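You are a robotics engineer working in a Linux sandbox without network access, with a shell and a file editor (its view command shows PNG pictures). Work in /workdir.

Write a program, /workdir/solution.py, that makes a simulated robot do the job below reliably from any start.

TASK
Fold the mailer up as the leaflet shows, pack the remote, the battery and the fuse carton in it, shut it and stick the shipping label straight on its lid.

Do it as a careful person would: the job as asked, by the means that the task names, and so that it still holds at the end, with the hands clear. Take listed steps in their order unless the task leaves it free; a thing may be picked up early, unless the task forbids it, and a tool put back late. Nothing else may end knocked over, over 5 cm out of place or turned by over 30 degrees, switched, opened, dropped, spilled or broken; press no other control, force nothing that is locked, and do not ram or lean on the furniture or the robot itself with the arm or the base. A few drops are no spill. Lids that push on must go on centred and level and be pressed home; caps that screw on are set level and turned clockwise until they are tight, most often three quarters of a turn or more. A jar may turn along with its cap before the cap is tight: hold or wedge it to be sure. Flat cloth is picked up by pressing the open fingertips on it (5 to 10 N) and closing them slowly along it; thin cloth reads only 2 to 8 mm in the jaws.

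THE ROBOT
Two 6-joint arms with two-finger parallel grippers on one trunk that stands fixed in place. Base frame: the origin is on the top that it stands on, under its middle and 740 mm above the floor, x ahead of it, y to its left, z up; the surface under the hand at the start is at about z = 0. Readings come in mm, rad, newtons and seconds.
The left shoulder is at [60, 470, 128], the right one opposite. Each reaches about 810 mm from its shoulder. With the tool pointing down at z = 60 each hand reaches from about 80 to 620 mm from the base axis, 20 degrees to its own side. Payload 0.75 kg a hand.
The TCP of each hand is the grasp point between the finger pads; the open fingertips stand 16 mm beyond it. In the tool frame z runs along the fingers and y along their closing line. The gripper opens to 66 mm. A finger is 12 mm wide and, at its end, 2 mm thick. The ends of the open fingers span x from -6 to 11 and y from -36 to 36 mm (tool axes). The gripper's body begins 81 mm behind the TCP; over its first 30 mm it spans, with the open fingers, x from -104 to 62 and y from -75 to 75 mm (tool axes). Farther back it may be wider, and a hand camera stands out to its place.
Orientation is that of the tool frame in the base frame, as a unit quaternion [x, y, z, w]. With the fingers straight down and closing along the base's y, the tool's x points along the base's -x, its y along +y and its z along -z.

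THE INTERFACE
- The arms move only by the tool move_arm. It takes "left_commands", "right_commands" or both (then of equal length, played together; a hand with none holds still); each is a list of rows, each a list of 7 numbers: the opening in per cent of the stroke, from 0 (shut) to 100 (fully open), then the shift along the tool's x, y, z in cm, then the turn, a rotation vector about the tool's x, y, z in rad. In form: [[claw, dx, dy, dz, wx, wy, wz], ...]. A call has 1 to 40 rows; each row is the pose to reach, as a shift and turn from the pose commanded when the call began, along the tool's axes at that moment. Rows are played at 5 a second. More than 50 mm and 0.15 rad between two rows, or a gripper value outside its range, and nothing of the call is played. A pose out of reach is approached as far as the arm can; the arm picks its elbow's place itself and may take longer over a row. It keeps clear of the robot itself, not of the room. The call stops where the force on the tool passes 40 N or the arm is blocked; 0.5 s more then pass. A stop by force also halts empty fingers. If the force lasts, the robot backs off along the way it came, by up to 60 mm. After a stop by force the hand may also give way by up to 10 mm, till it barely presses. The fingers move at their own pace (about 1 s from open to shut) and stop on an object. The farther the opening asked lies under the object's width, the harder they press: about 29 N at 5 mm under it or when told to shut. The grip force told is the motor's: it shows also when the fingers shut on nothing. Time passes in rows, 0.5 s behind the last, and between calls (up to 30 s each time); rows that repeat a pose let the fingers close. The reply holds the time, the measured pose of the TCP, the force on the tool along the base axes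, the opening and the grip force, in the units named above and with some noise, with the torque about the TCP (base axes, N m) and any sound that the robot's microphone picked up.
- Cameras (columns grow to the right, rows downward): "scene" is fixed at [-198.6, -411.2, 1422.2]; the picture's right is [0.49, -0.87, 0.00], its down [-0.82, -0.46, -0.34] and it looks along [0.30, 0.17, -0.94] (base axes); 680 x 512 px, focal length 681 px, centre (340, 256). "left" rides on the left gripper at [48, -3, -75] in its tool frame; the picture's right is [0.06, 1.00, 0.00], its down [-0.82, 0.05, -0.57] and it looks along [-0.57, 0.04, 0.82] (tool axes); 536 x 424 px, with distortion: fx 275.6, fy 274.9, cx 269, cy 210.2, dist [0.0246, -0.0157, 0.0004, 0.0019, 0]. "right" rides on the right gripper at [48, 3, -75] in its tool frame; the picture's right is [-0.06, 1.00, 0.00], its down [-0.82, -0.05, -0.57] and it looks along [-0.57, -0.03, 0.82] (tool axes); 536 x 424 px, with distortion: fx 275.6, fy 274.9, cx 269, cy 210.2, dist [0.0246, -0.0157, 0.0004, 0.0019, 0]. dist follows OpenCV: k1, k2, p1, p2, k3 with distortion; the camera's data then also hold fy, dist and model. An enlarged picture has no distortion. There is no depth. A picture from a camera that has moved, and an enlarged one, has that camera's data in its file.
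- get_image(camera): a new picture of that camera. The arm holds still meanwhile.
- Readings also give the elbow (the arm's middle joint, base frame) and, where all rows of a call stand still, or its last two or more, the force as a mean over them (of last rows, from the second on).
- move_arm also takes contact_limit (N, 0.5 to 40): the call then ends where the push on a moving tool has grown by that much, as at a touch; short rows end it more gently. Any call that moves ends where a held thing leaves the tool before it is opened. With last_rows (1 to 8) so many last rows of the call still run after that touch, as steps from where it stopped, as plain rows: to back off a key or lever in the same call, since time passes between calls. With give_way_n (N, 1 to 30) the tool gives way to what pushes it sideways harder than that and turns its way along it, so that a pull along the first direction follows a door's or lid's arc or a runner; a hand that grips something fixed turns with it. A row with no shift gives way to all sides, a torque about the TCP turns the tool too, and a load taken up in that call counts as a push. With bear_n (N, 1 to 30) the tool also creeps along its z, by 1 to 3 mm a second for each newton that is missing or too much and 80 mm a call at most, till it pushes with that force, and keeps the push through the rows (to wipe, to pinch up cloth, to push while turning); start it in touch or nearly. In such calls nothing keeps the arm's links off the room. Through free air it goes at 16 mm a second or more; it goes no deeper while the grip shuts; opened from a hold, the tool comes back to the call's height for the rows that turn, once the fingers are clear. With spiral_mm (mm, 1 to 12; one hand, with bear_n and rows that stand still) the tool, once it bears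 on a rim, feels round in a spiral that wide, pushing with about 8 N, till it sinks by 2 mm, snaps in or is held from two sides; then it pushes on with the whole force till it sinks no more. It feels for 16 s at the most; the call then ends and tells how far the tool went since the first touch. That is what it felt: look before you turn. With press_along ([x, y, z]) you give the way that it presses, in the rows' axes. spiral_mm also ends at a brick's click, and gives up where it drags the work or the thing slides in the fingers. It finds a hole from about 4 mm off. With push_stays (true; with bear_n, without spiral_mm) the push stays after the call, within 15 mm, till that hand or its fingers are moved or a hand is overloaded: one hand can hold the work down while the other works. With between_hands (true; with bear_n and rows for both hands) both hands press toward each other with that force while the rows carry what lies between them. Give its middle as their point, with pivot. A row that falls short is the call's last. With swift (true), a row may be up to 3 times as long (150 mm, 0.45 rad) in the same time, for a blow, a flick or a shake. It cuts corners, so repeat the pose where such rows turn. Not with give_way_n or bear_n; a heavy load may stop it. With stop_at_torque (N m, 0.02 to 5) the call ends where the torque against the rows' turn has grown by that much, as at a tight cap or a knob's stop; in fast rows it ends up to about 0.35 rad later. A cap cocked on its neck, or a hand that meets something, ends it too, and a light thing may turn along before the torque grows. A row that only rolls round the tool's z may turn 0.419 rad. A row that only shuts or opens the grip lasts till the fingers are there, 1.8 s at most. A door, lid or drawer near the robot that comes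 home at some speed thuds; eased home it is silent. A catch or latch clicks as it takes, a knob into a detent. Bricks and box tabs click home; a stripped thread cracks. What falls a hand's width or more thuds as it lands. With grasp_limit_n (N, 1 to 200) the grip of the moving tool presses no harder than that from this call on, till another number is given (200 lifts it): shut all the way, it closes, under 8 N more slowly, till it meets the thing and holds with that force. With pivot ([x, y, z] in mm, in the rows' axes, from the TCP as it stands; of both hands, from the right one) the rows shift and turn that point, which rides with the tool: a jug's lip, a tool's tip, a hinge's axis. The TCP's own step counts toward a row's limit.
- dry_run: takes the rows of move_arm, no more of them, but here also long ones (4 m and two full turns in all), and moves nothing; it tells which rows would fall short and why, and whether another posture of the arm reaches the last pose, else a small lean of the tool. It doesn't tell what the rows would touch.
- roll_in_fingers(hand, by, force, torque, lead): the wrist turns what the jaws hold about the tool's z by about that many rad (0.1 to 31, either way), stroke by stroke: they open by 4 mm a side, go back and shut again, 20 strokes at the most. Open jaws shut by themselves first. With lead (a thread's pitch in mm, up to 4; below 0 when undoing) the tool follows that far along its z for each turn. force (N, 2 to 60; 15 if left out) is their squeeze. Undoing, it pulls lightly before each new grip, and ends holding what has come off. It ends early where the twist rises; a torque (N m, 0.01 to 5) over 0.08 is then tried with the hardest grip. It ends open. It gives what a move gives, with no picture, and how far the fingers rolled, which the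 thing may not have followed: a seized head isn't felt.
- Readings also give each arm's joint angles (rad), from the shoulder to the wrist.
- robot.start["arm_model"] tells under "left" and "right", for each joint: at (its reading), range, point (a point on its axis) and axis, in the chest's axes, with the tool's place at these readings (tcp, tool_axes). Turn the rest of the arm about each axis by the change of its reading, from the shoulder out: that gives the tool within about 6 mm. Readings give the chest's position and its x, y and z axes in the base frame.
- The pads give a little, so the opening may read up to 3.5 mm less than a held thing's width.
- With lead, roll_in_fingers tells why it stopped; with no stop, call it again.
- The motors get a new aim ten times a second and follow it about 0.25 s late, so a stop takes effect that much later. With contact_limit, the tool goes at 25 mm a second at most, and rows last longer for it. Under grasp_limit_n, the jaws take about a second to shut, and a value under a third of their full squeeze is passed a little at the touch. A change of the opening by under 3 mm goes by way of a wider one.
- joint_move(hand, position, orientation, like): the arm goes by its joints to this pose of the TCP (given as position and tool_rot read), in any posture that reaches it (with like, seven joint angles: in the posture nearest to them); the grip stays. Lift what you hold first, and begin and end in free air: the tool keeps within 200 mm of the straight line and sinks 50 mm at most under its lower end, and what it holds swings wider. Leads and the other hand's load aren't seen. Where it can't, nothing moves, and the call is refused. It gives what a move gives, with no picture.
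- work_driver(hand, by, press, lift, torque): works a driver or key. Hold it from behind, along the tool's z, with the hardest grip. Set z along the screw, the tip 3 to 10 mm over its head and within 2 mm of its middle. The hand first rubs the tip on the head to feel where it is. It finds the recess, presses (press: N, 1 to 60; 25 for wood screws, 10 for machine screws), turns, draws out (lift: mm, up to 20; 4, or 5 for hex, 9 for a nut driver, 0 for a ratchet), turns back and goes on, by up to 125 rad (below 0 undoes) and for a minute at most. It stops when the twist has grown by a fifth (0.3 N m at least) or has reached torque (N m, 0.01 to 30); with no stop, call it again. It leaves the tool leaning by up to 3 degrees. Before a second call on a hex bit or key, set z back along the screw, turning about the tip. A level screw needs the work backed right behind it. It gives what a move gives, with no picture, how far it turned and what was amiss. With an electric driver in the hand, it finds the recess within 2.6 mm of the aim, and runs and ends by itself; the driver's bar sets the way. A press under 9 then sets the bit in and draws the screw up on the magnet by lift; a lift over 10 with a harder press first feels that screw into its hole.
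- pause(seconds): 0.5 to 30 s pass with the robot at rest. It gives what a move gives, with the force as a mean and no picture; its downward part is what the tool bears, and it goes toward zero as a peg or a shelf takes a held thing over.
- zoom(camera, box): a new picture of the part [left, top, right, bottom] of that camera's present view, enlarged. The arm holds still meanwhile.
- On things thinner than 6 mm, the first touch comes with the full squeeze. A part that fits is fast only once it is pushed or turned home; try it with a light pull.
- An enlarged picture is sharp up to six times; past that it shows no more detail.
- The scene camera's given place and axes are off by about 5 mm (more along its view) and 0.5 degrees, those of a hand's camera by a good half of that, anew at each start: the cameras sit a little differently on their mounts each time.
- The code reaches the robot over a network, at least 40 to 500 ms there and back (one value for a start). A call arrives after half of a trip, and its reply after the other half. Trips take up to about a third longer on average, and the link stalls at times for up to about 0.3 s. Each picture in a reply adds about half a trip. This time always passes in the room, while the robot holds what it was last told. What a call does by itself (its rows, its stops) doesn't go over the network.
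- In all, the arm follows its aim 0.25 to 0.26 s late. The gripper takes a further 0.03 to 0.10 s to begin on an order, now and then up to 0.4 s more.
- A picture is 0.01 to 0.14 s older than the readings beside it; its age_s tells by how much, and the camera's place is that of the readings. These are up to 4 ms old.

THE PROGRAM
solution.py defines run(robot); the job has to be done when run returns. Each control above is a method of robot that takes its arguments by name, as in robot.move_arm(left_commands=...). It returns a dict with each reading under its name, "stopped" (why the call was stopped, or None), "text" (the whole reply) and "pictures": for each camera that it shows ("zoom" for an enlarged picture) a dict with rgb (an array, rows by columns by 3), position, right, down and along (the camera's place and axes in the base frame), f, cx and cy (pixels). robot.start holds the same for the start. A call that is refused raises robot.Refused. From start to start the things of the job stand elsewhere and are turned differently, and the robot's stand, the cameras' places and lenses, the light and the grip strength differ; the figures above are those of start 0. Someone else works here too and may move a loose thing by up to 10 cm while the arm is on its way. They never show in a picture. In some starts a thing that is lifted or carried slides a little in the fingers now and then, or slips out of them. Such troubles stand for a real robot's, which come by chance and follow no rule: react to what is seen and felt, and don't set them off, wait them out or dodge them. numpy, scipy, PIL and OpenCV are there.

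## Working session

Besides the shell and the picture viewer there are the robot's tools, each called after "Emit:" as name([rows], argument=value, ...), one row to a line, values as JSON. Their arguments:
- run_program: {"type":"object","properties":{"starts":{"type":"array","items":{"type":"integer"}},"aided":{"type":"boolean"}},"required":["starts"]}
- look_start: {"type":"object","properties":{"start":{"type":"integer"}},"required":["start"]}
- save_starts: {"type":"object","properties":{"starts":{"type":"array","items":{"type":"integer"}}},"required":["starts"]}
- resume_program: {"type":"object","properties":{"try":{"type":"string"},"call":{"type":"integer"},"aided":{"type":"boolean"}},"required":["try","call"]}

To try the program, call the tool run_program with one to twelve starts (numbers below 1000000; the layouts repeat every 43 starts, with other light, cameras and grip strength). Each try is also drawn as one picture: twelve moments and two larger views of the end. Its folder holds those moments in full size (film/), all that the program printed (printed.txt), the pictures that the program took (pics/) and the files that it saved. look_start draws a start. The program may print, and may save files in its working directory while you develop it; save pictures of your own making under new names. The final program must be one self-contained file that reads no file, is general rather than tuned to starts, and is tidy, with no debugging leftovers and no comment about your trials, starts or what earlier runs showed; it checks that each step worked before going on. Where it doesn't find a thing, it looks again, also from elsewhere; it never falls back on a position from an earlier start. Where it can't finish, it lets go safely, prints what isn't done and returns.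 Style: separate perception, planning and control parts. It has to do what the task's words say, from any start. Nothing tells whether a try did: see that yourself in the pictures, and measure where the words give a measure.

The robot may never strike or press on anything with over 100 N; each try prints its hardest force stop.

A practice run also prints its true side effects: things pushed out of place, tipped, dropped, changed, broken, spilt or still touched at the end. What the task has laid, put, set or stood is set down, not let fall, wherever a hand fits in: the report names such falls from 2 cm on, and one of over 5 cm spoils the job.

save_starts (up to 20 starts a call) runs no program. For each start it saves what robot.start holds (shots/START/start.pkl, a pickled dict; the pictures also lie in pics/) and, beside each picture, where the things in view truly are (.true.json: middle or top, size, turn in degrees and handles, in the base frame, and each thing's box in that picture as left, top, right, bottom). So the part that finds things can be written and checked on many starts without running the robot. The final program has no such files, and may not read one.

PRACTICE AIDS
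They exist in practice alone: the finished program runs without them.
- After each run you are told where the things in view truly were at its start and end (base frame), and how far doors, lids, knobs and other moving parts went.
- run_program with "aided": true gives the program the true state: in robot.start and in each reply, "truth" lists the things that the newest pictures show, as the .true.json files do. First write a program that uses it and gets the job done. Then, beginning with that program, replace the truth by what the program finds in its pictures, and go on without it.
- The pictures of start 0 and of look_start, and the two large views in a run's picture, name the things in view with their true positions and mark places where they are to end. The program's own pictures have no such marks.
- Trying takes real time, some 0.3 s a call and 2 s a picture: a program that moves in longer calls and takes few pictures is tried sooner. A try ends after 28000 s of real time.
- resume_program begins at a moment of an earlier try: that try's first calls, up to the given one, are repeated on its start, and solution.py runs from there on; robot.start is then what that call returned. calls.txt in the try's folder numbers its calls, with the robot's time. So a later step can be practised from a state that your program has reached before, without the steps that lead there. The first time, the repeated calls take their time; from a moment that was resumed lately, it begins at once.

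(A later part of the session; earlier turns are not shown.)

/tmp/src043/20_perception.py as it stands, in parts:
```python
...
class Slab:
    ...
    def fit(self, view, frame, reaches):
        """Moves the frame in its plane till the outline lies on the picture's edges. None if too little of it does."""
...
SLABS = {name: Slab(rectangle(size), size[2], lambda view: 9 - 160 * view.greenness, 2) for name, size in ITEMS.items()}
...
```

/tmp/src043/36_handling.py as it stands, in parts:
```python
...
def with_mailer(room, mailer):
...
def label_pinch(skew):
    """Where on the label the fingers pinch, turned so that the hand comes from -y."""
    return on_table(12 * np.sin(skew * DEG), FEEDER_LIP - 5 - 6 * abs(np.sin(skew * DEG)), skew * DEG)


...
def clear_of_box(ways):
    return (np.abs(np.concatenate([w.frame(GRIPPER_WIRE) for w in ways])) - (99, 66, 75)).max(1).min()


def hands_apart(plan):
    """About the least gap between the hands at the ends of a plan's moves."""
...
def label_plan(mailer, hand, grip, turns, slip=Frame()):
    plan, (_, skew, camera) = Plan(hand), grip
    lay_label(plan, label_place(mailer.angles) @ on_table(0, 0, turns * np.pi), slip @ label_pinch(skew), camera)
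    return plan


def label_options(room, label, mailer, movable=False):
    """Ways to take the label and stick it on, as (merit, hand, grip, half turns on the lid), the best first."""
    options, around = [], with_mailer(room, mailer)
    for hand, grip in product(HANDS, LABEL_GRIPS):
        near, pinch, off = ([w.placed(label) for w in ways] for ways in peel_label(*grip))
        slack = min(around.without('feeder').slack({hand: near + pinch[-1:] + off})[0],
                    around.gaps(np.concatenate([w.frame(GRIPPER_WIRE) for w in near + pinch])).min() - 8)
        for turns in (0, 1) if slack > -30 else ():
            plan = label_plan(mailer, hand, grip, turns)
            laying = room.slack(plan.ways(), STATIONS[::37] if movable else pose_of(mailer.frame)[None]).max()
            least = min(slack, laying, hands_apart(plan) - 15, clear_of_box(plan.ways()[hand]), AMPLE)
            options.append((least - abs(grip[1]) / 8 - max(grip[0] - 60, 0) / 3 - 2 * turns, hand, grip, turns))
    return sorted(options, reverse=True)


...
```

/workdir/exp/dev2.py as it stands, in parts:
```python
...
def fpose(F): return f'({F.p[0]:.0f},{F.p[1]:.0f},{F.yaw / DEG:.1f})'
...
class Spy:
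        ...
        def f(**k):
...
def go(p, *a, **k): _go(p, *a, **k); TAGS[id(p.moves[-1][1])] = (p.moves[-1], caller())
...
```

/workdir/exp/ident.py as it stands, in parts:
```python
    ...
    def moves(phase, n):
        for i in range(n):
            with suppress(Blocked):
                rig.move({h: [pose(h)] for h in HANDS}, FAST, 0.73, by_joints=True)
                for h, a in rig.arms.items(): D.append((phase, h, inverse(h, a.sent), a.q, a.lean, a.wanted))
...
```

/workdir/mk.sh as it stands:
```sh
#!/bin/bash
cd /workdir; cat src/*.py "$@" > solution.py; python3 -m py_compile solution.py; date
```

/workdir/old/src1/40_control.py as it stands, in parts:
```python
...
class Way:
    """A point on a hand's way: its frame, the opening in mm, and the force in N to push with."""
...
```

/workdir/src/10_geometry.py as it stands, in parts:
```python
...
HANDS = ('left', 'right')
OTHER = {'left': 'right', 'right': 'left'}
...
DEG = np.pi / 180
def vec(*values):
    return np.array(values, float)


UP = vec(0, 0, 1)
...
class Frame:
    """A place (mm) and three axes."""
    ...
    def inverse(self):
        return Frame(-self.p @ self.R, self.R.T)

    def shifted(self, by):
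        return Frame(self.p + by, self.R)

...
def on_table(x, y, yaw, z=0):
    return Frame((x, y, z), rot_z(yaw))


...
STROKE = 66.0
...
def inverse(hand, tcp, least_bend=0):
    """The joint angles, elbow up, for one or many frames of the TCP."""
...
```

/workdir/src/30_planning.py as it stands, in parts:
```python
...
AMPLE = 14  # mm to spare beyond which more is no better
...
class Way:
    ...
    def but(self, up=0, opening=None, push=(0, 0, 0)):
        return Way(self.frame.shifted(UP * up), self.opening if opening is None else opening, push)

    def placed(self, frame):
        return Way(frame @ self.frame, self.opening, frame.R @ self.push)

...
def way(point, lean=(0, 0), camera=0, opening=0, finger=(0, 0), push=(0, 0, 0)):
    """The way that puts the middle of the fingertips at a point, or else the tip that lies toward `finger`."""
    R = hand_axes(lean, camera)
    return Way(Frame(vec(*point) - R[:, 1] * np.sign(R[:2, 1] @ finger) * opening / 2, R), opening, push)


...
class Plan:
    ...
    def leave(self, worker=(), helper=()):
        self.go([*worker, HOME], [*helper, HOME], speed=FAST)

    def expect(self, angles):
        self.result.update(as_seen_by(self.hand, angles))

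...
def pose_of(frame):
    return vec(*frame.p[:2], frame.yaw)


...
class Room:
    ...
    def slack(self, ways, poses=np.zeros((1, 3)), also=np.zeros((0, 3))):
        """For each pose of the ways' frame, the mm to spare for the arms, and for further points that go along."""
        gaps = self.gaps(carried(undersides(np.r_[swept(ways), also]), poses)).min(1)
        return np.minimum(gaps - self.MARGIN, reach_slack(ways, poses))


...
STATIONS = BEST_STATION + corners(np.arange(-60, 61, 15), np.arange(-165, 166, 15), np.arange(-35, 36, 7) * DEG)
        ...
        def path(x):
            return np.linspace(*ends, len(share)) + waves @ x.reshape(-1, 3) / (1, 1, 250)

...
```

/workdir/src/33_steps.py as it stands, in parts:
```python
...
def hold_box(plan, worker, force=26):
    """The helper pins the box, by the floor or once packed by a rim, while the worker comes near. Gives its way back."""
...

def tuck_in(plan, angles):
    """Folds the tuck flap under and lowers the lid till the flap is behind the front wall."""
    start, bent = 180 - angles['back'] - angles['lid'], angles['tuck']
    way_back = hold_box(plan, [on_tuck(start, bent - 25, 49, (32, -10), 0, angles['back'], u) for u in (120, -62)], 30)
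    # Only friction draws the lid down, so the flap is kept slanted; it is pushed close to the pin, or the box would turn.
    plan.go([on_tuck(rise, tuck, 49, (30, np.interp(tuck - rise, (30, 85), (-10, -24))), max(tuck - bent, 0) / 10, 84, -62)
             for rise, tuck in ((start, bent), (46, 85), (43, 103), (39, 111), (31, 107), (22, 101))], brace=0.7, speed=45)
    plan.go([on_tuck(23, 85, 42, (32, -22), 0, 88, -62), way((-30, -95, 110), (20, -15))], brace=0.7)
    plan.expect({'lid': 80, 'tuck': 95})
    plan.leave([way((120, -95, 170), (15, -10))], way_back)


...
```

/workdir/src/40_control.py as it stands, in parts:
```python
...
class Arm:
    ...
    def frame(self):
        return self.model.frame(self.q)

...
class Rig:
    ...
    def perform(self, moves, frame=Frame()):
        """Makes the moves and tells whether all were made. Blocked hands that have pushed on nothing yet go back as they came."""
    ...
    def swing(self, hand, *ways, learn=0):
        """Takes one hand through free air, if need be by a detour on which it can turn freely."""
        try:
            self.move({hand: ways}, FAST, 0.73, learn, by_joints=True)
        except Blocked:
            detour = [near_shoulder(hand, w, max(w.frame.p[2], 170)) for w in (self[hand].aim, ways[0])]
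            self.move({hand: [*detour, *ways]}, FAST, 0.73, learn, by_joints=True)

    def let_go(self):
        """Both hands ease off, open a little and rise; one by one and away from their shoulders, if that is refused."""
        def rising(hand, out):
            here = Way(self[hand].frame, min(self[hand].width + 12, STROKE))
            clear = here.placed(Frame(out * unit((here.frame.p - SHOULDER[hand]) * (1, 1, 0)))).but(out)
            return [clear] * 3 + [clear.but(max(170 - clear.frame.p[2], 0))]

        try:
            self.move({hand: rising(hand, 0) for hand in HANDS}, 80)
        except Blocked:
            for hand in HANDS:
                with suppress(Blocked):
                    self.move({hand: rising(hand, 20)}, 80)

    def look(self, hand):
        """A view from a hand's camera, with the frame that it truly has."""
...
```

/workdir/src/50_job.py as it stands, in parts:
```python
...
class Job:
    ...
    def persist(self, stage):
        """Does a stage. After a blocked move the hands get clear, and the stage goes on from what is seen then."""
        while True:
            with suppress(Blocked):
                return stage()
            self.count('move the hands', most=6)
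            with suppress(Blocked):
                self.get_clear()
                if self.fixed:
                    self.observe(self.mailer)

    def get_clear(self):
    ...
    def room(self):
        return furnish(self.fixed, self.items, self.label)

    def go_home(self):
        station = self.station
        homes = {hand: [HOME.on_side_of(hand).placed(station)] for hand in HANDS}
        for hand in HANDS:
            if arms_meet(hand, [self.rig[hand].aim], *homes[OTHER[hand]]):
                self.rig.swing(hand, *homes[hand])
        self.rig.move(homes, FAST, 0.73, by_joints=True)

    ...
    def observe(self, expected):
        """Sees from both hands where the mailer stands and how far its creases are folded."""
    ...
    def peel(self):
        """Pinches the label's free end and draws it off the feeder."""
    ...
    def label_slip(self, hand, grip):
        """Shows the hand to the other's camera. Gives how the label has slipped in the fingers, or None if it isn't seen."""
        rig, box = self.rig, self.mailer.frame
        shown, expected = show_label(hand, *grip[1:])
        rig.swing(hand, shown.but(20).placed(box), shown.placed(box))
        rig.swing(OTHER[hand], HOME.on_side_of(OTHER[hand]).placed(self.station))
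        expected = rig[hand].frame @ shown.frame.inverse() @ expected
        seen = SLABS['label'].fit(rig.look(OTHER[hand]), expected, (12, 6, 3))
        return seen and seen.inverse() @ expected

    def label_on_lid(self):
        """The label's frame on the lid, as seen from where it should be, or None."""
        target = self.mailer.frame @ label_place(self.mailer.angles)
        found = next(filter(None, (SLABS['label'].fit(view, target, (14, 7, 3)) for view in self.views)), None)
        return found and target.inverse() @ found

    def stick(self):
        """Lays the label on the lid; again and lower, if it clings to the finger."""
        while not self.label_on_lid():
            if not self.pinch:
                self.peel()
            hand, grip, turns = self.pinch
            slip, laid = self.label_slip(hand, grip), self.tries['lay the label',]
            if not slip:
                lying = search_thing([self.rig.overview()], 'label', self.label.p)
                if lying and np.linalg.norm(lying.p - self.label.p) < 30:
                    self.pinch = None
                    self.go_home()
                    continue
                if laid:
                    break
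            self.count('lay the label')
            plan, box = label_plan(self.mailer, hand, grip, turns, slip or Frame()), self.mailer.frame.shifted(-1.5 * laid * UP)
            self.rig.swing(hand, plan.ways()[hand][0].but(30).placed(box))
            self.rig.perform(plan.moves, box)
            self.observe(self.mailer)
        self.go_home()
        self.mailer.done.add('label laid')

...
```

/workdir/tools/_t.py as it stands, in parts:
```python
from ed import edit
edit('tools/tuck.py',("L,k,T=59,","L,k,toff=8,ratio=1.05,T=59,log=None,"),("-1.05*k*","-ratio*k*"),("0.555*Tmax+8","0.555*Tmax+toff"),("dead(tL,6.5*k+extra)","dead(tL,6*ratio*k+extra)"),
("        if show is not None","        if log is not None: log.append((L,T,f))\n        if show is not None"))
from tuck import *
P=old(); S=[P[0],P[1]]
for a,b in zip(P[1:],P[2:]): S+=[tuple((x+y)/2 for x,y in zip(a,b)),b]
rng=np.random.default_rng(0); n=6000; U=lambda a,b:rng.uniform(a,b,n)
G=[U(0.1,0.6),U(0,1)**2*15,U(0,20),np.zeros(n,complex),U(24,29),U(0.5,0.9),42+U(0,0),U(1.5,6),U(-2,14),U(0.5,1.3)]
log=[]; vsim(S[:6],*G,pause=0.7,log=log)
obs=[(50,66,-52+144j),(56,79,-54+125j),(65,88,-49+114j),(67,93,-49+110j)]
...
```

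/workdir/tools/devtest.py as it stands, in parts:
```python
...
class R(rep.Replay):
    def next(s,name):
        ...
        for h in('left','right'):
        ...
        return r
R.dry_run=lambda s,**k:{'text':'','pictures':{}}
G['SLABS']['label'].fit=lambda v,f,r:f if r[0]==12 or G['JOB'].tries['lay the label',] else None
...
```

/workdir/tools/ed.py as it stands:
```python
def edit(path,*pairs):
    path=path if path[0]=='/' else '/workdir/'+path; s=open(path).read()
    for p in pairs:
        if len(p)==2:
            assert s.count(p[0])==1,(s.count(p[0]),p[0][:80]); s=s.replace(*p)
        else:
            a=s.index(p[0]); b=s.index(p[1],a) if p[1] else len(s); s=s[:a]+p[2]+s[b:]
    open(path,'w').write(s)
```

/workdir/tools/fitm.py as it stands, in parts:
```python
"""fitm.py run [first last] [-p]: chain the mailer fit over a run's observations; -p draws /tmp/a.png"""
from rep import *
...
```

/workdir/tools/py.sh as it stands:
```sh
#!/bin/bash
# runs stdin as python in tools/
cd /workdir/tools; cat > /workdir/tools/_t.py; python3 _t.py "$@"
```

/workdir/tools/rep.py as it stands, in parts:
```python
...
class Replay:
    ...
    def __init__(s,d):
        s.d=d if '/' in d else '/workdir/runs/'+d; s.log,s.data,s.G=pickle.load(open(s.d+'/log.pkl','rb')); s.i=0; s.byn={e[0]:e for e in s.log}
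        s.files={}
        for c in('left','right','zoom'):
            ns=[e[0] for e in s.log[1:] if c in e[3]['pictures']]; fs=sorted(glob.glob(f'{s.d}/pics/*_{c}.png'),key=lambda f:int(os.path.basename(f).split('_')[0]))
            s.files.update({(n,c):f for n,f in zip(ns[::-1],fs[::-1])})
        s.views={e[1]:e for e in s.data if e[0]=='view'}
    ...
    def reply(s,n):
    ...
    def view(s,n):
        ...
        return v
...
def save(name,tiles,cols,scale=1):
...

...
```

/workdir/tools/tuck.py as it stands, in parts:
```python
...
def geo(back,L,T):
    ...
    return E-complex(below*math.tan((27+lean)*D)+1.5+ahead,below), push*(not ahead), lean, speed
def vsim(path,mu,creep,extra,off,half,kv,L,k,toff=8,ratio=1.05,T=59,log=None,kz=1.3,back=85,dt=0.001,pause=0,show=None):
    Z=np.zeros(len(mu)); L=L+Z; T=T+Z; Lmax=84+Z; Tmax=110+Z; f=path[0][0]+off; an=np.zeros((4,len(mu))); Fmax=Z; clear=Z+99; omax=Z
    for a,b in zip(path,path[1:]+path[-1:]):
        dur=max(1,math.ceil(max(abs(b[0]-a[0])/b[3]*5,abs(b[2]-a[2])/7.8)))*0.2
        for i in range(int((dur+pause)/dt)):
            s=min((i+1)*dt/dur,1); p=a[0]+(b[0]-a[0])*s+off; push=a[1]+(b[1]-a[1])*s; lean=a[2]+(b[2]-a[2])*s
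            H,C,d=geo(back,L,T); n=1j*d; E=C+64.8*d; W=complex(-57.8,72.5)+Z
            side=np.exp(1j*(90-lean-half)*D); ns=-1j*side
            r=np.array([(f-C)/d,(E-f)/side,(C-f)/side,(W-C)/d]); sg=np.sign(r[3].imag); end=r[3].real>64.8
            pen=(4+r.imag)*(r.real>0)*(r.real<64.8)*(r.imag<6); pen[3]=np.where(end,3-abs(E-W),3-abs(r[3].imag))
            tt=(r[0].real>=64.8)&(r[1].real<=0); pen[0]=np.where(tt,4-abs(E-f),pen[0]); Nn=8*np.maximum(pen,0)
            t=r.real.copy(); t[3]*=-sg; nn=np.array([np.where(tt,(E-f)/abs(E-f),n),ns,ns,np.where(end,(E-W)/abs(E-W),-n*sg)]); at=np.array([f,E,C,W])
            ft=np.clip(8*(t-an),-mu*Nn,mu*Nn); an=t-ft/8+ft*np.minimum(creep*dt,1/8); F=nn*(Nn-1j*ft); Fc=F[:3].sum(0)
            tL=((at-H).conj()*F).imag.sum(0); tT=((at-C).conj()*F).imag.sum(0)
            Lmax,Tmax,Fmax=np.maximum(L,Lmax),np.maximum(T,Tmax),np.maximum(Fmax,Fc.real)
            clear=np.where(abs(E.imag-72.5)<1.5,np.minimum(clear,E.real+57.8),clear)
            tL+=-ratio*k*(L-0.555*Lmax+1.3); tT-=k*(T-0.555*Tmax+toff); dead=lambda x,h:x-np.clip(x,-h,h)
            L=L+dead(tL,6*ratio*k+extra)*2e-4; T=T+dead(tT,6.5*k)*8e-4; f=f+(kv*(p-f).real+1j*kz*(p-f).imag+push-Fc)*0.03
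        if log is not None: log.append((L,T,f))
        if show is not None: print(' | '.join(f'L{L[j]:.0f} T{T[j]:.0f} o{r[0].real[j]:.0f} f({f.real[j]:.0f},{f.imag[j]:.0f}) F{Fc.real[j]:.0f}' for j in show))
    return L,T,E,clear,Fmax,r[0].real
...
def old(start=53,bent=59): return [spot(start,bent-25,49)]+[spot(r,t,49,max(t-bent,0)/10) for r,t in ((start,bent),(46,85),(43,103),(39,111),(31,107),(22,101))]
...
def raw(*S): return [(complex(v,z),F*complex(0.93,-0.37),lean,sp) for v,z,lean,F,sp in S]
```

```bash
cd /workdir && tools/py.sh <<'E'
from ed import edit
edit('tools/tuck.py',("        dur=max(1,","        dur=b[3] if b[3]<3 else max(1,"),("abs(b[2]-a[2])/7.8)))*0.2","abs(b[2]-a[2])/7.8)))*0.2"),
("ratio=1.05,T=59,","ratio=1.05,T=59,tau=0.1,"),("omax=Z\n","omax=Z; pf=f; uf=0j*Z; lf=path[0][2]+Z\n"),
("            H,C,d=geo(back,L,T); n=1j*d; E=C+64.8*d; W=complex(-57.8","            p=pf=pf+(p-pf)*dt/tau; push=uf=uf+(push-uf)*dt/tau; lean=lf=lf+(lean-lf)*dt/tau\n            H,C,d=geo(back,L,T); n=1j*d; E=C+64.8*d; W=complex(-57.8"))
E
cat >> tools/tuck.py <<'E'
def sample(n,rng):
    U=lambda a,b:rng.uniform(a,b,n); k=U(1.8,5)
    return [U(0.28,0.55),U(0,50)/k,U(0,8)*k,rng.normal(0,2.5,n)+1j*rng.normal(0,2.5,n),U(23,30),U(0.5,1.1),U(38,53),k,U(0,10),U(0.55,1.2),U(55,62),U(0.04,0.14)]
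def score(L,T,E,c,F,o):
    inside=(E.real>-57)&(T>80)
    return np.where(inside,np.clip((72-E.imag)/14,-1,1),-1)+np.clip(np.where(c>90,0,c)/9,-1,1)-np.maximum(F-9,0)/10, inside&(E.imag<68)
E
cat > /tmp/cem.py <<'E'
import sys; sys.path.insert(0,'/workdir/tools')
from tuck import *
np.set_printoptions(precision=0,suppress=True,linewidth=200)
X={'A':[(-75,170,-10,0),(-66,130,-12,1),(-44,116,-18,4),(-38,104,-22,5),(-44,88,-24,4),(-50,78,-24,3)],
   'B':[(-105,135,4,0),(-70,118,4,2),(-46,112,-10,4),(-38,104,-17,5),(-44,88,-22,4),(-50,78,-22,3)]}[sys.argv[1]]
m=np.array(X,float); sd=np.ones_like(m)*(5,6,3,0.7); rng=np.random.default_rng(0); P,N=48,64; dur=(0.2,0.4,0.4,0.2,0.2,0.2)
def mkpath(X): return [(x[0]+1j*x[1],x[3]*complex(0.93,-0.37),x[2],t) for x,t in zip(X,dur)]
for g in range(45):
    C=m+sd*rng.normal(size=(P,)+m.shape); C[0]=m; C[:,:,1]=np.maximum(C[:,:,1],76); C[:,:,2]=np.clip(C[:,:,2],-25,10); C[:,:,3]=np.clip(C[:,:,3],0,6); C[:,0,3]=0
    C[:,0,1]=np.maximum(C[:,0,1],np.interp(C[:,0,0],(-110,-95,-70),(120,150,178)))
    G=[np.tile(x,P) for x in sample(N,rng)]
    s,ok=score(*vsim(mkpath(np.repeat(C,N,0).transpose(1,2,0)),*G)); s=s.reshape(P,N).mean(1); el=C[s.argsort()[-10:]]
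    m=0.3*m+0.7*el.mean(0); sd=0.8*sd+0.2*np.maximum(el.std(0)*1.2,(1.5,1.5,1,0.3))
    if g%11==0: print(g,round(s[0],2),ok[:N].mean().round(2),m.round().astype(int).tolist(),flush=True)
E
for a in A B; do OMP_NUM_THREADS=1 timeout 560 python3 /tmp/cem.py $a > /tmp/cem$a.txt 2>&1 & done; wait; cat /tmp/cem[AB].txt
```

```text
0 0.31 0.31 [[-72, 175, -10, 0], [-66, 132, -13, 1], [-44, 115, -19, 4], [-40, 103, -21, 5], [-45, 90, -24, 4], [-48, 78, -24, 3]]
11 1.42 0.75 [[-56, 180, -10, 0], [-64, 135, -12, 2], [-44, 108, -16, 4], [-42, 105, -20, 5], [-45, 92, -24, 4], [-43, 76, -23, 4]]
22 1.5 0.83 [[-44, 179, -13, 0], [-68, 141, -14, 2], [-43, 106, -20, 4], [-41, 107, -19, 5], [-46, 90, -23, 4], [-45, 77, -24, 5]]
33 1.57 0.88 [[-42, 180, -18, 0], [-66, 140, -9, 1], [-45, 105, -22, 4], [-40, 110, -20, 4], [-44, 89, -22, 4], [-43, 76, -24, 5]]
44 1.61 0.88 [[-40, 180, -19, 0], [-68, 139, -10, 1], [-41, 106, -21, 4], [-39, 108, -20, 4], [-44, 88, -21, 4], [-44, 76, -25, 5]]
0 -0.97 0.0 [[-102, 140, 4, 0], [-69, 122, 4, 2], [-46, 111, -11, 4], [-40, 104, -16, 5], [-44, 89, -22, 4], [-49, 78, -22, 3]]
11 1.18 0.67 [[-67, 180, 5, 0], [-59, 131, 5, 3], [-44, 110, -8, 4], [-40, 102, -16, 5], [-46, 92, -22, 4], [-42, 77, -23, 4]]
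22 1.26 0.7 [[-56, 182, 2, 0], [-63, 132, 2, 4], [-41, 106, -11, 5], [-43, 106, -18, 5], [-43, 90, -20, 4], [-43, 76, -24, 4]]
33 1.55 0.86 [[-47, 182, -1, 0], [-68, 134, 1, 2], [-41, 104, -13, 5], [-42, 108, -21, 5], [-42, 89, -19, 2], [-43, 77, -24, 5]]
44 1.58 0.89 [[-42, 181, -2, 0], [-71, 136, 0, 1], [-40, 106, -14, 4], [-42, 107, -21, 5], [-42, 88, -17, 3], [-44, 76, -24, 5]]
```

```bash
cd /workdir && tools/py.sh <<'E'
from tuck import *
rng=np.random.default_rng(1); G=sample(1500,rng)
def ev(*S):
    r=vsim(raw(*S),*G); s,ok=score(*r); trap=(r[2].real<-57)&(r[2].imag<76); 
    X=np.array([G[0],G[1]*G[7],G[2]/G[7],G[3].real,G[3].imag,*G[4:]]); X=(X.T-X.mean(1))/X.std(1)
    print(f'ok {ok.mean():.2f} trap {trap.mean():.2f} F {np.percentile(r[4],90):.0f} clear {np.percentile(r[3][ok],10):.0f}', dict((n,round(x,1)) for n,x in zip('mu creep extra dv dz half kv L0 k toff ratio T0 tau'.split(),X[~ok].mean(0).tolist()) if abs(x)>0.3))
ev((-42,180,-12,0,.2),(-68,139,-12,1,.4),(-41,106,-20,4,.4),(-40,107,-20,4,.2),(-43,88,-21,4,.2),(-44,76,-24,5,.2))
ev((-42,180,-12,0,.2),(-68,139,-12,1,.4),(-41,106,-20,4,.2),(-40,107,-20,4,.2),(-43,88,-21,4,.2),(-44,76,-24,5,.2))
ev((-42,180,-20,0,.2),(-68,139,-20,1,.4),(-41,106,-20,4,.2),(-40,107,-20,4,.2),(-44,76,-24,5,.4))
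ev((-42,180,-20,0,.2),(-70,135,-20,1,.4),(-41,106,-20,4,.2),(-40,107,-20,4,.2),(-44,76,-24,5,.4))
ev((-42,180,-20,0,.2),(-70,135,-20,1,.4),(-39,108,-20,4,.2),(-39,108,-20,4,.2),(-46,74,-24,5,.4))
ev((-42,180,-20,0,.2),(-70,135,-20,1,.4),(-39,108,-20,4,.2),(-46,74,-24,5,.4))
ev((-42,180,-20,0,.2),(-68,128,-20,1,.4),(-39,108,-20,4,.2),(-39,108,-20,4,.2),(-46,74,-24,5,.4))
ev((-42,180,-20,0,.2),(-68,139,-20,1,.4),(-39,108,-20,4,.2),(-39,108,-20,4,.2),(-43,85,-24,5,.2),(-50,68,-24,4,.2))
r=vsim(old(),*G); print('old',score(*r)[1].mean())
E
```

```text
ok 0.86 trap 0.02 F 8 clear 5 {'mu': -0.4, 'L0': -0.5, 'k': -0.7}
ok 0.85 trap 0.02 F 9 clear 6 {'mu': -0.4, 'dz': 0.4, 'L0': -0.6, 'k': -0.8}
ok 0.85 trap 0.01 F 9 clear 6 {'mu': -0.4, 'dz': 0.4, 'L0': -0.6, 'k': -0.8}
ok 0.85 trap 0.01 F 9 clear 6 {'mu': -0.4, 'dz': 0.3, 'L0': -0.6, 'k': -0.9}
ok 0.85 trap 0.01 F 9 clear 6 {'mu': -0.4, 'L0': -0.6, 'k': -0.9, 'toff': -0.3}
ok 0.89 trap 0.05 F 10 clear 3 {'mu': -0.6, 'k': -0.3}
ok 0.88 trap 0.03 F 10 clear 4 {'mu': -0.6, 'dv': 0.4, 'L0': -0.3, 'k': -0.7}
ok 0.75 trap 0.01 F 9 clear 6 {'L0': -0.5, 'k': -0.8, 'toff': -0.3}
old 0.666
```

```bash
cd /workdir && tools/py.sh <<'E'
from ed import edit
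edit('src/33_steps.py',("def tuck_in(","    plan.expect({'lid': 80",'''def tuck_in(plan, angles):
    """Folds the tuck flap under and draws it down behind the front wall. Only friction steers the lid, so this goes briskly."""
    def at(v, z, lean, force=0, u=-58):  # close to the pin, or the box would turn
        return way((u, v, z), (30, lean), push=vec(0, 0.93, -0.37) * force)

    way_back = hold_box(plan, [at(-45, 182, -14, u=120), at(-45, 182, -14)], 30)
    plan.go([at(*stage) for stage in ((-57, 159, -15), (-69, 136, -16, 1), (-54, 121, -18, 3), (-40, 107, -20, 4), (-40, 106, -20, 4),
                                      (-43, 90, -22, 4.5), (-46, 75, -24, 4.5), (-50, 72, -24, 3))], brace=0.7)
    plan.go([at(-60, 82, -22), way((-30, -95, 110), (20, -15))], brace=0.7)
'''))
E
cat > exp/t1.py <<'E'
_tuck = tuck_in
def tuck_in(plan, angles):
    _tuck(plan, angles)
    ways, how = plan.moves[-3]
    ways[plan.hand] = [w.placed(Frame(OFFS[min(JOB.tries['tuck_in', plan.hand], len(OFFS) - 1)])) for w in ways[plan.hand]]
_next = next_step
def next_step(m): return (None, ()) if _next(m)[0] is press_lid else _next(m)
E
cat > exp/m.py <<'E'
RESUME, STAGES = ('043_start277', 318), 'fold'
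MOST = 5
OFFS = [(0,-12,0),(0,-9,0),(0,-6,0),(0,-3,0),(0,0,0)]
E
./mk.sh exp/t1.py exp/dev2.py exp/m.py
cat > tools/last.sh <<'E'
#!/bin/bash
cd /workdir; d=$(ls -d runs/* | tail -1); grep -E "$1" $d/moves.txt | sed -E 's/ [oribfw]e?[LR]-?[0-9]+//g' | cut -c1-${2:-170}; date
E
chmod +x tools/last.sh
```

```text
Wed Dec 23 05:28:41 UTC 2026
```

Emit:
resume_program(try="043_start277", call=318, aided=true)

```text
start 277: the program ran to its end; ended at 771 s after 10 calls; force stops 0; side effects: none; picture: runs/047_start277/film.png
truly, at the start (base frame, mm): mailer middle [233.0, 57.0, 2.0], turned -107.0 degrees; remote middle [310.0, 357.0, 8.0], turned -150.0 degrees; mailer inside top [236.0, 55.0, 3.0], turned -107.0 degrees; battery middle [432.0, 247.0, 8.0], turned 80.0 degrees; fuse carton middle [499.0, 380.0, 8.0], turned -90.0 degrees; shipping label middle [301.0, -382.0, 75.0], turned -66.0 degrees; mailer right back ear middle [287.0, -86.0, 2.0], turned to 0.0 degrees (shut 90.0, open 0.0); mailer left inner wall middle [293.0, 259.0, 2.0], turned to 0.0 degrees (shut 90.0, open 0.0); mailer back wall middle [323.0, 30.0, 2.0], turned to -0.0 degrees (shut 90.0, open 0.0); mailer right outer wall middle [194.0, -72.0, 2.0], turned to -0.0 degrees (shut 90.0, open 0.0); mailer left wall top middle [282.0, 222.0, 2.0], turned to 0.0 degrees (shut 90.0, open 0.0); mailer right lid wing middle [380.0, -106.0, 2.0], turned to 0.0 degrees (shut 90.0, open 0.0); mailer right wall top middle [183.0, -109.0, 2.0], turned to 0.0 degrees (shut 90.0, open 0.0); mailer lid middle [412.0, 3.0, 2.0], turned to -0.0 degrees (shut 90.0, open 0.0); mailer left outer wall middle [271.0, 185.0, 2.0], turned to -0.0 degrees (shut 90.0, open 0.0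); mailer right inner wall middle [172.0, -146.0, 2.0], turned to 0.0 degrees (shut 90.0, open 0.0)
truly, at the end (base frame, mm): mailer middle [282.0, 29.0, 2.0], turned -90.0 degrees; battery middle [284.0, -27.0, 11.0], turned 90.0 degrees; shipping label middle [301.0, -382.0, 75.0], turned -66.0 degrees; mailer right wall top middle [282.0, -66.0, 72.0], turned to 94.8 degrees (shut 90.0, open 0.0); mailer right lid wing middle [284.0, -58.0, 73.0], turned to 88.7 degrees (shut 90.0, open 0.0); mailer left wall top middle [282.0, 124.0, 72.0], turned to 94.8 degrees (shut 90.0, open 0.0); mailer left lid wing middle [283.0, 114.0, 73.0], turned to 94.4 degrees (shut 90.0, open 0.0); mailer right outer wall middle [282.0, -69.0, 37.0], turned to 89.6 degrees (shut 90.0, open 0.0); mailer right back ear middle [317.0, -66.0, 38.0], turned to 89.5 degrees (shut 90.0, open 0.0); mailer left outer wall middle [282.0, 128.0, 37.0], turned to 89.6 degrees (shut 90.0, open 0.0); mailer left back ear middle [317.0, 124.0, 38.0], turned to 89.5 degrees (shut 90.0, open 0.0); mailer lid middle [295.0, 29.0, 97.0], turned to 69.1 degrees (shut 90.0, open 0.0); label feeder middle [340.0, -365.0, 38.0], turned -66.0 degrees; mailer tuck flap middle [235.0, 29.0, 91.0], turned to 100.0 degrees (shut 90.0, open 0.0); mailer back wall middle [344.0, 29.0, 37.0], turned to 85.2 degrees (shut 90.0, open 0.0); mailer front wall middle [223.0, 29.0, 37.0], turned to 90.2 degrees (shut 90.0, open 0.0)
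truly, parts that move: mailer right back ear turns from 90 (shut) to 0 (open) degrees: 0 at the start, 0 to 89.5 on the way, 89.5 at the end; mailer left inner wall turns from 90 (shut) to 0 (open) degrees: 0 at the start, 0 to 95.3 on the way, 84.6 at the end; mailer back wall turns from 90 (shut) to 0 (open) degrees: -0 at the start, -0 to 85.2 on the way, 85.2 at the end; mailer right outer wall turns from 90 (shut) to 0 (open) degrees: -0 at the start, -0 to 89.6 on the way, 89.6 at the end; mailer left wall top turns from 90 (shut) to 0 (open) degrees: 0 at the start, 0 to 94.8 on the way, 94.8 at the end; mailer right lid wing turns from 90 (shut) to 0 (open) degrees: 0 at the start, 0 to 88.7 on the way, 88.7 at the end; mailer right wall top turns from 90 (shut) to 0 (open) degrees: 0 at the start, 0 to 94.8 on the way, 94.8 at the end; mailer lid turns from 90 (shut) to 0 (open) degrees: -0 at the start, -0 to 69.1 on the way, 69.1 at the end
```

```bash
cd /workdir && tools/last.sh 'tuck_in:.* r\[-|>>|END'
```

```text
#324 763s tuck_in:1417 r[-56 -56 74] e[2.4 6.5 1.9] F[-1 1 6] w0 l[-93 -11 73] e[0.2 -1. 0.5] F[4 7 27] w0 | [282, 29, 2] -90 t0 B85 L69 F91 T101
#325 765s tuck_in:1419 r[-31 -95 108] e[-0.7 0.2 -1.9] F[1 0 -4] w0 l[-93 -11 74] e[0.1 -1. 0.6] F[3 1 21] w0 | [282, 29, 2] -90 t0 B85 L69 F90 T100
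END 770s real 42s F90 B85 L69 T100 | rem[-52   7  11] -180 t0 bat[56  2 11] -180 t0 fus[ 4  2 11] -180 t0 shi[411  19  75] 24 t0
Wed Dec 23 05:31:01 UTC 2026
```

```bash
cd /workdir && sed -i 's/^OFFS.*/OFFS = [(0,4,0),(0,0,0),(0,-3,0),(0,-6,0),(0,-9,0)]/' exp/m.py && ./mk.sh exp/t1.py exp/dev2.py exp/m.py
```

```text
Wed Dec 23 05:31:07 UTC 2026
```

Emit:
resume_program(try="043_start277", call=318, aided=true)

```text
start 277: the program ran to its end; ended at 771 s after 10 calls; force stops 0; side effects: none; picture: runs/048_start277/film.png
truly, at the start (base frame, mm): mailer middle [233.0, 57.0, 2.0], turned -107.0 degrees; remote middle [310.0, 357.0, 8.0], turned -150.0 degrees; mailer inside top [236.0, 55.0, 3.0], turned -107.0 degrees; battery middle [432.0, 247.0, 8.0], turned 80.0 degrees; fuse carton middle [499.0, 380.0, 8.0], turned -90.0 degrees; shipping label middle [301.0, -382.0, 75.0], turned -66.0 degrees; mailer right back ear middle [287.0, -86.0, 2.0], turned to 0.0 degrees (shut 90.0, open 0.0); mailer left inner wall middle [293.0, 259.0, 2.0], turned to 0.0 degrees (shut 90.0, open 0.0); mailer back wall middle [323.0, 30.0, 2.0], turned to -0.0 degrees (shut 90.0, open 0.0); mailer right outer wall middle [194.0, -72.0, 2.0], turned to -0.0 degrees (shut 90.0, open 0.0); mailer left wall top middle [282.0, 222.0, 2.0], turned to 0.0 degrees (shut 90.0, open 0.0); mailer right lid wing middle [380.0, -106.0, 2.0], turned to 0.0 degrees (shut 90.0, open 0.0); mailer right wall top middle [183.0, -109.0, 2.0], turned to 0.0 degrees (shut 90.0, open 0.0); mailer lid middle [412.0, 3.0, 2.0], turned to -0.0 degrees (shut 90.0, open 0.0); mailer left outer wall middle [271.0, 185.0, 2.0], turned to -0.0 degrees (shut 90.0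, open 0.0); mailer right inner wall middle [172.0, -146.0, 2.0], turned to 0.0 degrees (shut 90.0, open 0.0)
truly, at the end (base frame, mm): mailer middle [282.0, 29.0, 2.0], turned -90.0 degrees; battery middle [285.0, -27.0, 11.0], turned 90.0 degrees; shipping label middle [301.0, -382.0, 75.0], turned -66.0 degrees; mailer right wall top middle [282.0, -66.0, 72.0], turned to 94.7 degrees (shut 90.0, open 0.0); mailer left wall top middle [282.0, 125.0, 72.0], turned to 94.6 degrees (shut 90.0, open 0.0); mailer right lid wing middle [284.0, -58.0, 67.0], turned to 88.8 degrees (shut 90.0, open 0.0); mailer left lid wing middle [284.0, 114.0, 67.0], turned to 94.4 degrees (shut 90.0, open 0.0); mailer right outer wall middle [282.0, -69.0, 37.0], turned to 89.6 degrees (shut 90.0, open 0.0); mailer right back ear middle [318.0, -66.0, 38.0], turned to 89.5 degrees (shut 90.0, open 0.0); mailer left outer wall middle [282.0, 128.0, 37.0], turned to 89.6 degrees (shut 90.0, open 0.0); mailer left back ear middle [317.0, 125.0, 38.0], turned to 89.5 degrees (shut 90.0, open 0.0); label feeder middle [340.0, -365.0, 38.0], turned -66.0 degrees; mailer lid middle [293.0, 29.0, 92.0], turned to 74.7 degrees (shut 90.0, open 0.0); mailer tuck flap middle [233.0, 29.0, 80.0], turned to 98.3 degrees (shut 90.0, open 0.0); mailer back wall middle [344.0, 30.0, 37.0], turned to 85.2 degrees (shut 90.0, open 0.0); mailer front wall middle [223.0, 29.0, 37.0], turned to 90.1 degrees (shut 90.0, open 0.0)
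truly, parts that move: mailer right back ear turns from 90 (shut) to 0 (open) degrees: 0 at the start, 0 to 89.5 on the way, 89.5 at the end; mailer left inner wall turns from 90 (shut) to 0 (open) degrees: 0 at the start, 0 to 95.3 on the way, 84.8 at the end; mailer back wall turns from 90 (shut) to 0 (open) degrees: -0 at the start, -0 to 85.2 on the way, 85.2 at the end; mailer right outer wall turns from 90 (shut) to 0 (open) degrees: -0 at the start, -0 to 89.6 on the way, 89.6 at the end; mailer left wall top turns from 90 (shut) to 0 (open) degrees: 0 at the start, 0 to 94.6 on the way, 94.6 at the end; mailer right lid wing turns from 90 (shut) to 0 (open) degrees: 0 at the start, 0 to 88.8 on the way, 88.8 at the end; mailer right wall top turns from 90 (shut) to 0 (open) degrees: 0 at the start, 0 to 94.8 on the way, 94.7 at the end; mailer lid turns from 90 (shut) to 0 (open) degrees: -0 at the start, -0 to 76.8 on the way, 74.7 at the end
```

```bash
cd /workdir && tools/last.sh 'tuck_in:.* r\[-|>>|END'
```

```text
#324 762s tuck_in:1417 r[-59 -49 72] e[-0.5 -2.7 0.2] F[-2 -4 4] w0 l[-93 -11 73] e[-0.2 -0.8 0.5] F[3 2 22] w0 | [282, 29, 2] -90 t0 B85 L77 F91 T106
#325 764s tuck_in:1419 r[-31 -95 107] e[-0.8 0.3 -2.6] F[1 1 -4] w0 l[-93 -11 73] e[-0.1 -0.9 0.5] F[2 1 22] w0 | [282, 29, 2] -90 t0 B85 L75 F90 T98
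END 770s real 38s F90 B85 L75 T98 | rem[-52   7  11] 180 t0 bat[56  3 11] 180 t0 fus[ 4  2 11] 180 t0 shi[411  18  75] 24 t0
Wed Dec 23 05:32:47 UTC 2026
```

```bash
cd /workdir && tools/py.sh <<'E'
from ed import edit
edit('src/33_steps.py',("    plan.go([at(*stage) for","    plan.leave([way((120, -95","""    plan.go([at(*stage) for stage in ((-59, 159, -15), (-72, 136, -16, 1), (-57, 121, -18, 3), (-43, 107, -20, 4), (-43, 106, -20, 4),
                                      (-45, 90, -22, 4.5), (-48, 74, -24, 4.5), (-51, 69, -24, 3))], brace=0.7)
    plan.go([at(-61, 82, -22), way((-30, -95, 110), (20, -15))], brace=0.7)
    plan.expect({'lid': 76, 'tuck': 98})
"""),("at(-45, 182, -14, u=120), at(-45, 182, -14)","at(-47, 184, -14, u=120), at(-47, 184, -14)"))
from rep import *
r=Replay('043_start265'); save('/tmp/a.png',[r.reply(n)['pictures']['right']['rgb'] for n in (434,447)],2,0.8)
import collections
print(collections.Counter(round(e[3][h+'_width'],0) for f in glob.glob('/workdir/runs/043_*') for e in Replay(f).log for h in HANDS if e[3].get(h+'_width',9)<4))
E
```

```text
Counter({0.0: 2555, 2.0: 491, 3.0: 11})
```

View /tmp/a.png

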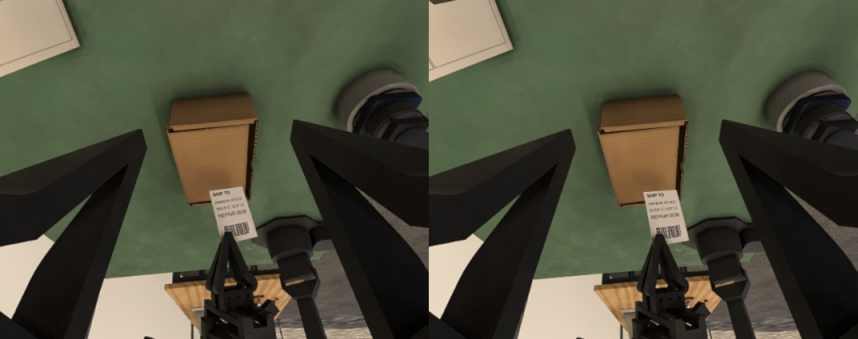

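```bash
cd /workdir && tools/py.sh <<'E'
from ed import edit
edit('src/36_handling.py',
("def label_options(",'''def laying_slack(room, plan, poses):
    return min(room.slack(plan.ways(), poses).max(), hands_apart(plan) - 15, clear_of_box(plan.ways()[plan.hand]), AMPLE)


def label_options('''),
("            plan = label_plan(mailer, hand, grip, turns)\n","            options.append((least","""            least = min(slack, laying_slack(room, label_plan(mailer, hand, grip, turns), poses))
"""),
("    options, around = [], with_mailer(room, mailer)\n","    options, around, poses = [], with_mailer(room, mailer), STATIONS[::37] if movable else pose_of(mailer.frame)[None]\n"))
edit('src/40_control.py',
("            here = Way(self[hand].frame, min(self[hand].width + 12, STROKE))\n","            here = Way(self[hand].frame, min(self[hand].width + 12, STROKE) * (self[hand].width > 1))\n"),
("Both hands ease off, open a little and rise;","Both hands ease off, let go of any card and rise;"))
edit('src/50_job.py',
("        expected = rig[hand].frame @ shown","    def label_on_lid","""        expected, pinch, view = rig[hand].frame @ shown.frame.inverse() @ expected, label_pinch(grip[1]), rig.look(OTHER[hand])
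        turned = (expected @ pinch @ on_table(0, 0, by * DEG) @ pinch.inverse() for by in sorted(range(-75, 76, 15), key=abs))
        seen = next(filter(None, (SLABS['label'].fit(view, frame, (12, 6, 3)) for frame in turned)), None)
        return seen and seen.inverse() @ expected

"""),
("        while not self.label_on_lid():\n","            if not slip:","""        laid = 0
        while not self.label_on_lid():
            if not self.pinch:
                self.peel()
            hand, grip, turns = self.pinch
            slip = self.label_slip(hand, grip)
"""),
("            plan, box = label_plan(","            self.observe(self.mailer)\n        self.go_home()","""            box = self.mailer.frame.shifted(-1.5 * laid * UP)
            plan = max((label_plan(self.mailer, hand, grip, some, slip or Frame()) for some in (turns, 1 - turns)),
                       key=lambda plan: min(laying_slack(self.room, plan, pose_of(box)[None]), -5))
            self.rig.swing(hand, plan.ways()[hand][0].but(30).placed(box))
            laid += self.rig.perform(plan.moves, box)
"""))
edit('tools/devtest.py',("R.dry_run=","R.joint_move=lambda s,**k:{**s.reply(0),'stopped':None}\nR.dry_run="))
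from rep import *
r=Replay('043_start265')
for e in r.data:
    if e[0]=='label' and e[1] in (434,447):
        v=r.view(e[1]); pinch=label_pinch(-65)
        print([(by,fpose(f.inverse()@e[2])) for by in range(-75,76,15) if (f:=SLABS['label'].fit(v,e[2]@pinch@on_table(0,0,by*DEG)@pinch.inverse(),(12,6,3)))])
E
cat > exp/m.py <<'E'
RESUME, STAGES = None, 'survey set_up fold pack stick inspect'
MOST = 3
E
./mk.sh exp/dev2.py exp/m.py; cd tools; timeout 500 python3 devtest.py | tail -8; python3 drysum.py /tmp/d0.txt /tmp/d1.txt | cut -c1-170 | tail -25
```

```text
[(-75, '(-30,1,54.8)'), (-60, '(-30,1,54.8)'), (-45, '(-30,1,54.8)'), (-30, '(-30,1,54.8)')]
[(-75, '(-33,-1,58.4)'), (-60, '(-33,-0,58.4)'), (-45, '(-33,-1,58.4)'), (-30, '(-33,2,54.1)')]
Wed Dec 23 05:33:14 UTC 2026
  label (6, ('right', (52, -45, 0), 1))
  #413 14s (285,0,-97.0) d(0,0,-0.0)  ERR(45,-2,-7.6) F86 B86 L95 oR90 rR87 iR93 beR90 oL90 rL87 iL93 beL90 feL90 wL91
@414 press_label
  by right slack 84
  #424 14s (285,0,-97.0) d(0,0,-0.0)  ERR(45,-2,-7.6) F86 B86 L95 oR90 rR87 iR93 beR90 oL90 rL87 iL93 beL90 feL90 wL91
@424 inspect
END 14s real 42s  | rem[-221  251    8] 164 t0 bat[-345   31    8] -37 t0 fus[-231 -124    8] 40 t0 shi[410 -20  75] 18 t0

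11 press_label: plan.go([dab(u, v, *how) for v, u i | HANDS 6:-2 8:-2 14:-2
2 go_home: self.rig.move({hand: [HOME.on_side_of(h | tall 32:-12 25:-2
1 hold_box: plan.go(worker, near, speed=FAST) | tall 29:-4
2 swing: self.move({hand: ways}, FAST, 0.73, learn | tall 2:-6 17:-16
1 fold_wing: plan.leave([between], way_back) | tall 29:-4
```

```bash
cd /workdir && cat exp/m.py && cat mk.sh && wc -l src/*.py solution.py && ls runs 2>/dev/null | tail -3; ls
```

```text
RESUME, STAGES = None, 'survey set_up fold pack stick inspect'
MOST = 3
#!/bin/bash
cd /workdir; cat src/*.py "$@" > solution.py; python3 -m py_compile solution.py; date
   253 src/10_geometry.py
   334 src/20_perception.py
   212 src/25_mailer.py
   325 src/30_planning.py
   349 src/33_steps.py
   262 src/36_handling.py
   256 src/40_control.py
   420 src/50_job.py
  2581 solution.py
  4992 total
046_start277
047_start277
048_start277
__pycache__
exp
mk.sh
old
pics
runs
shots
solution.py
src
start0
state
tools
```

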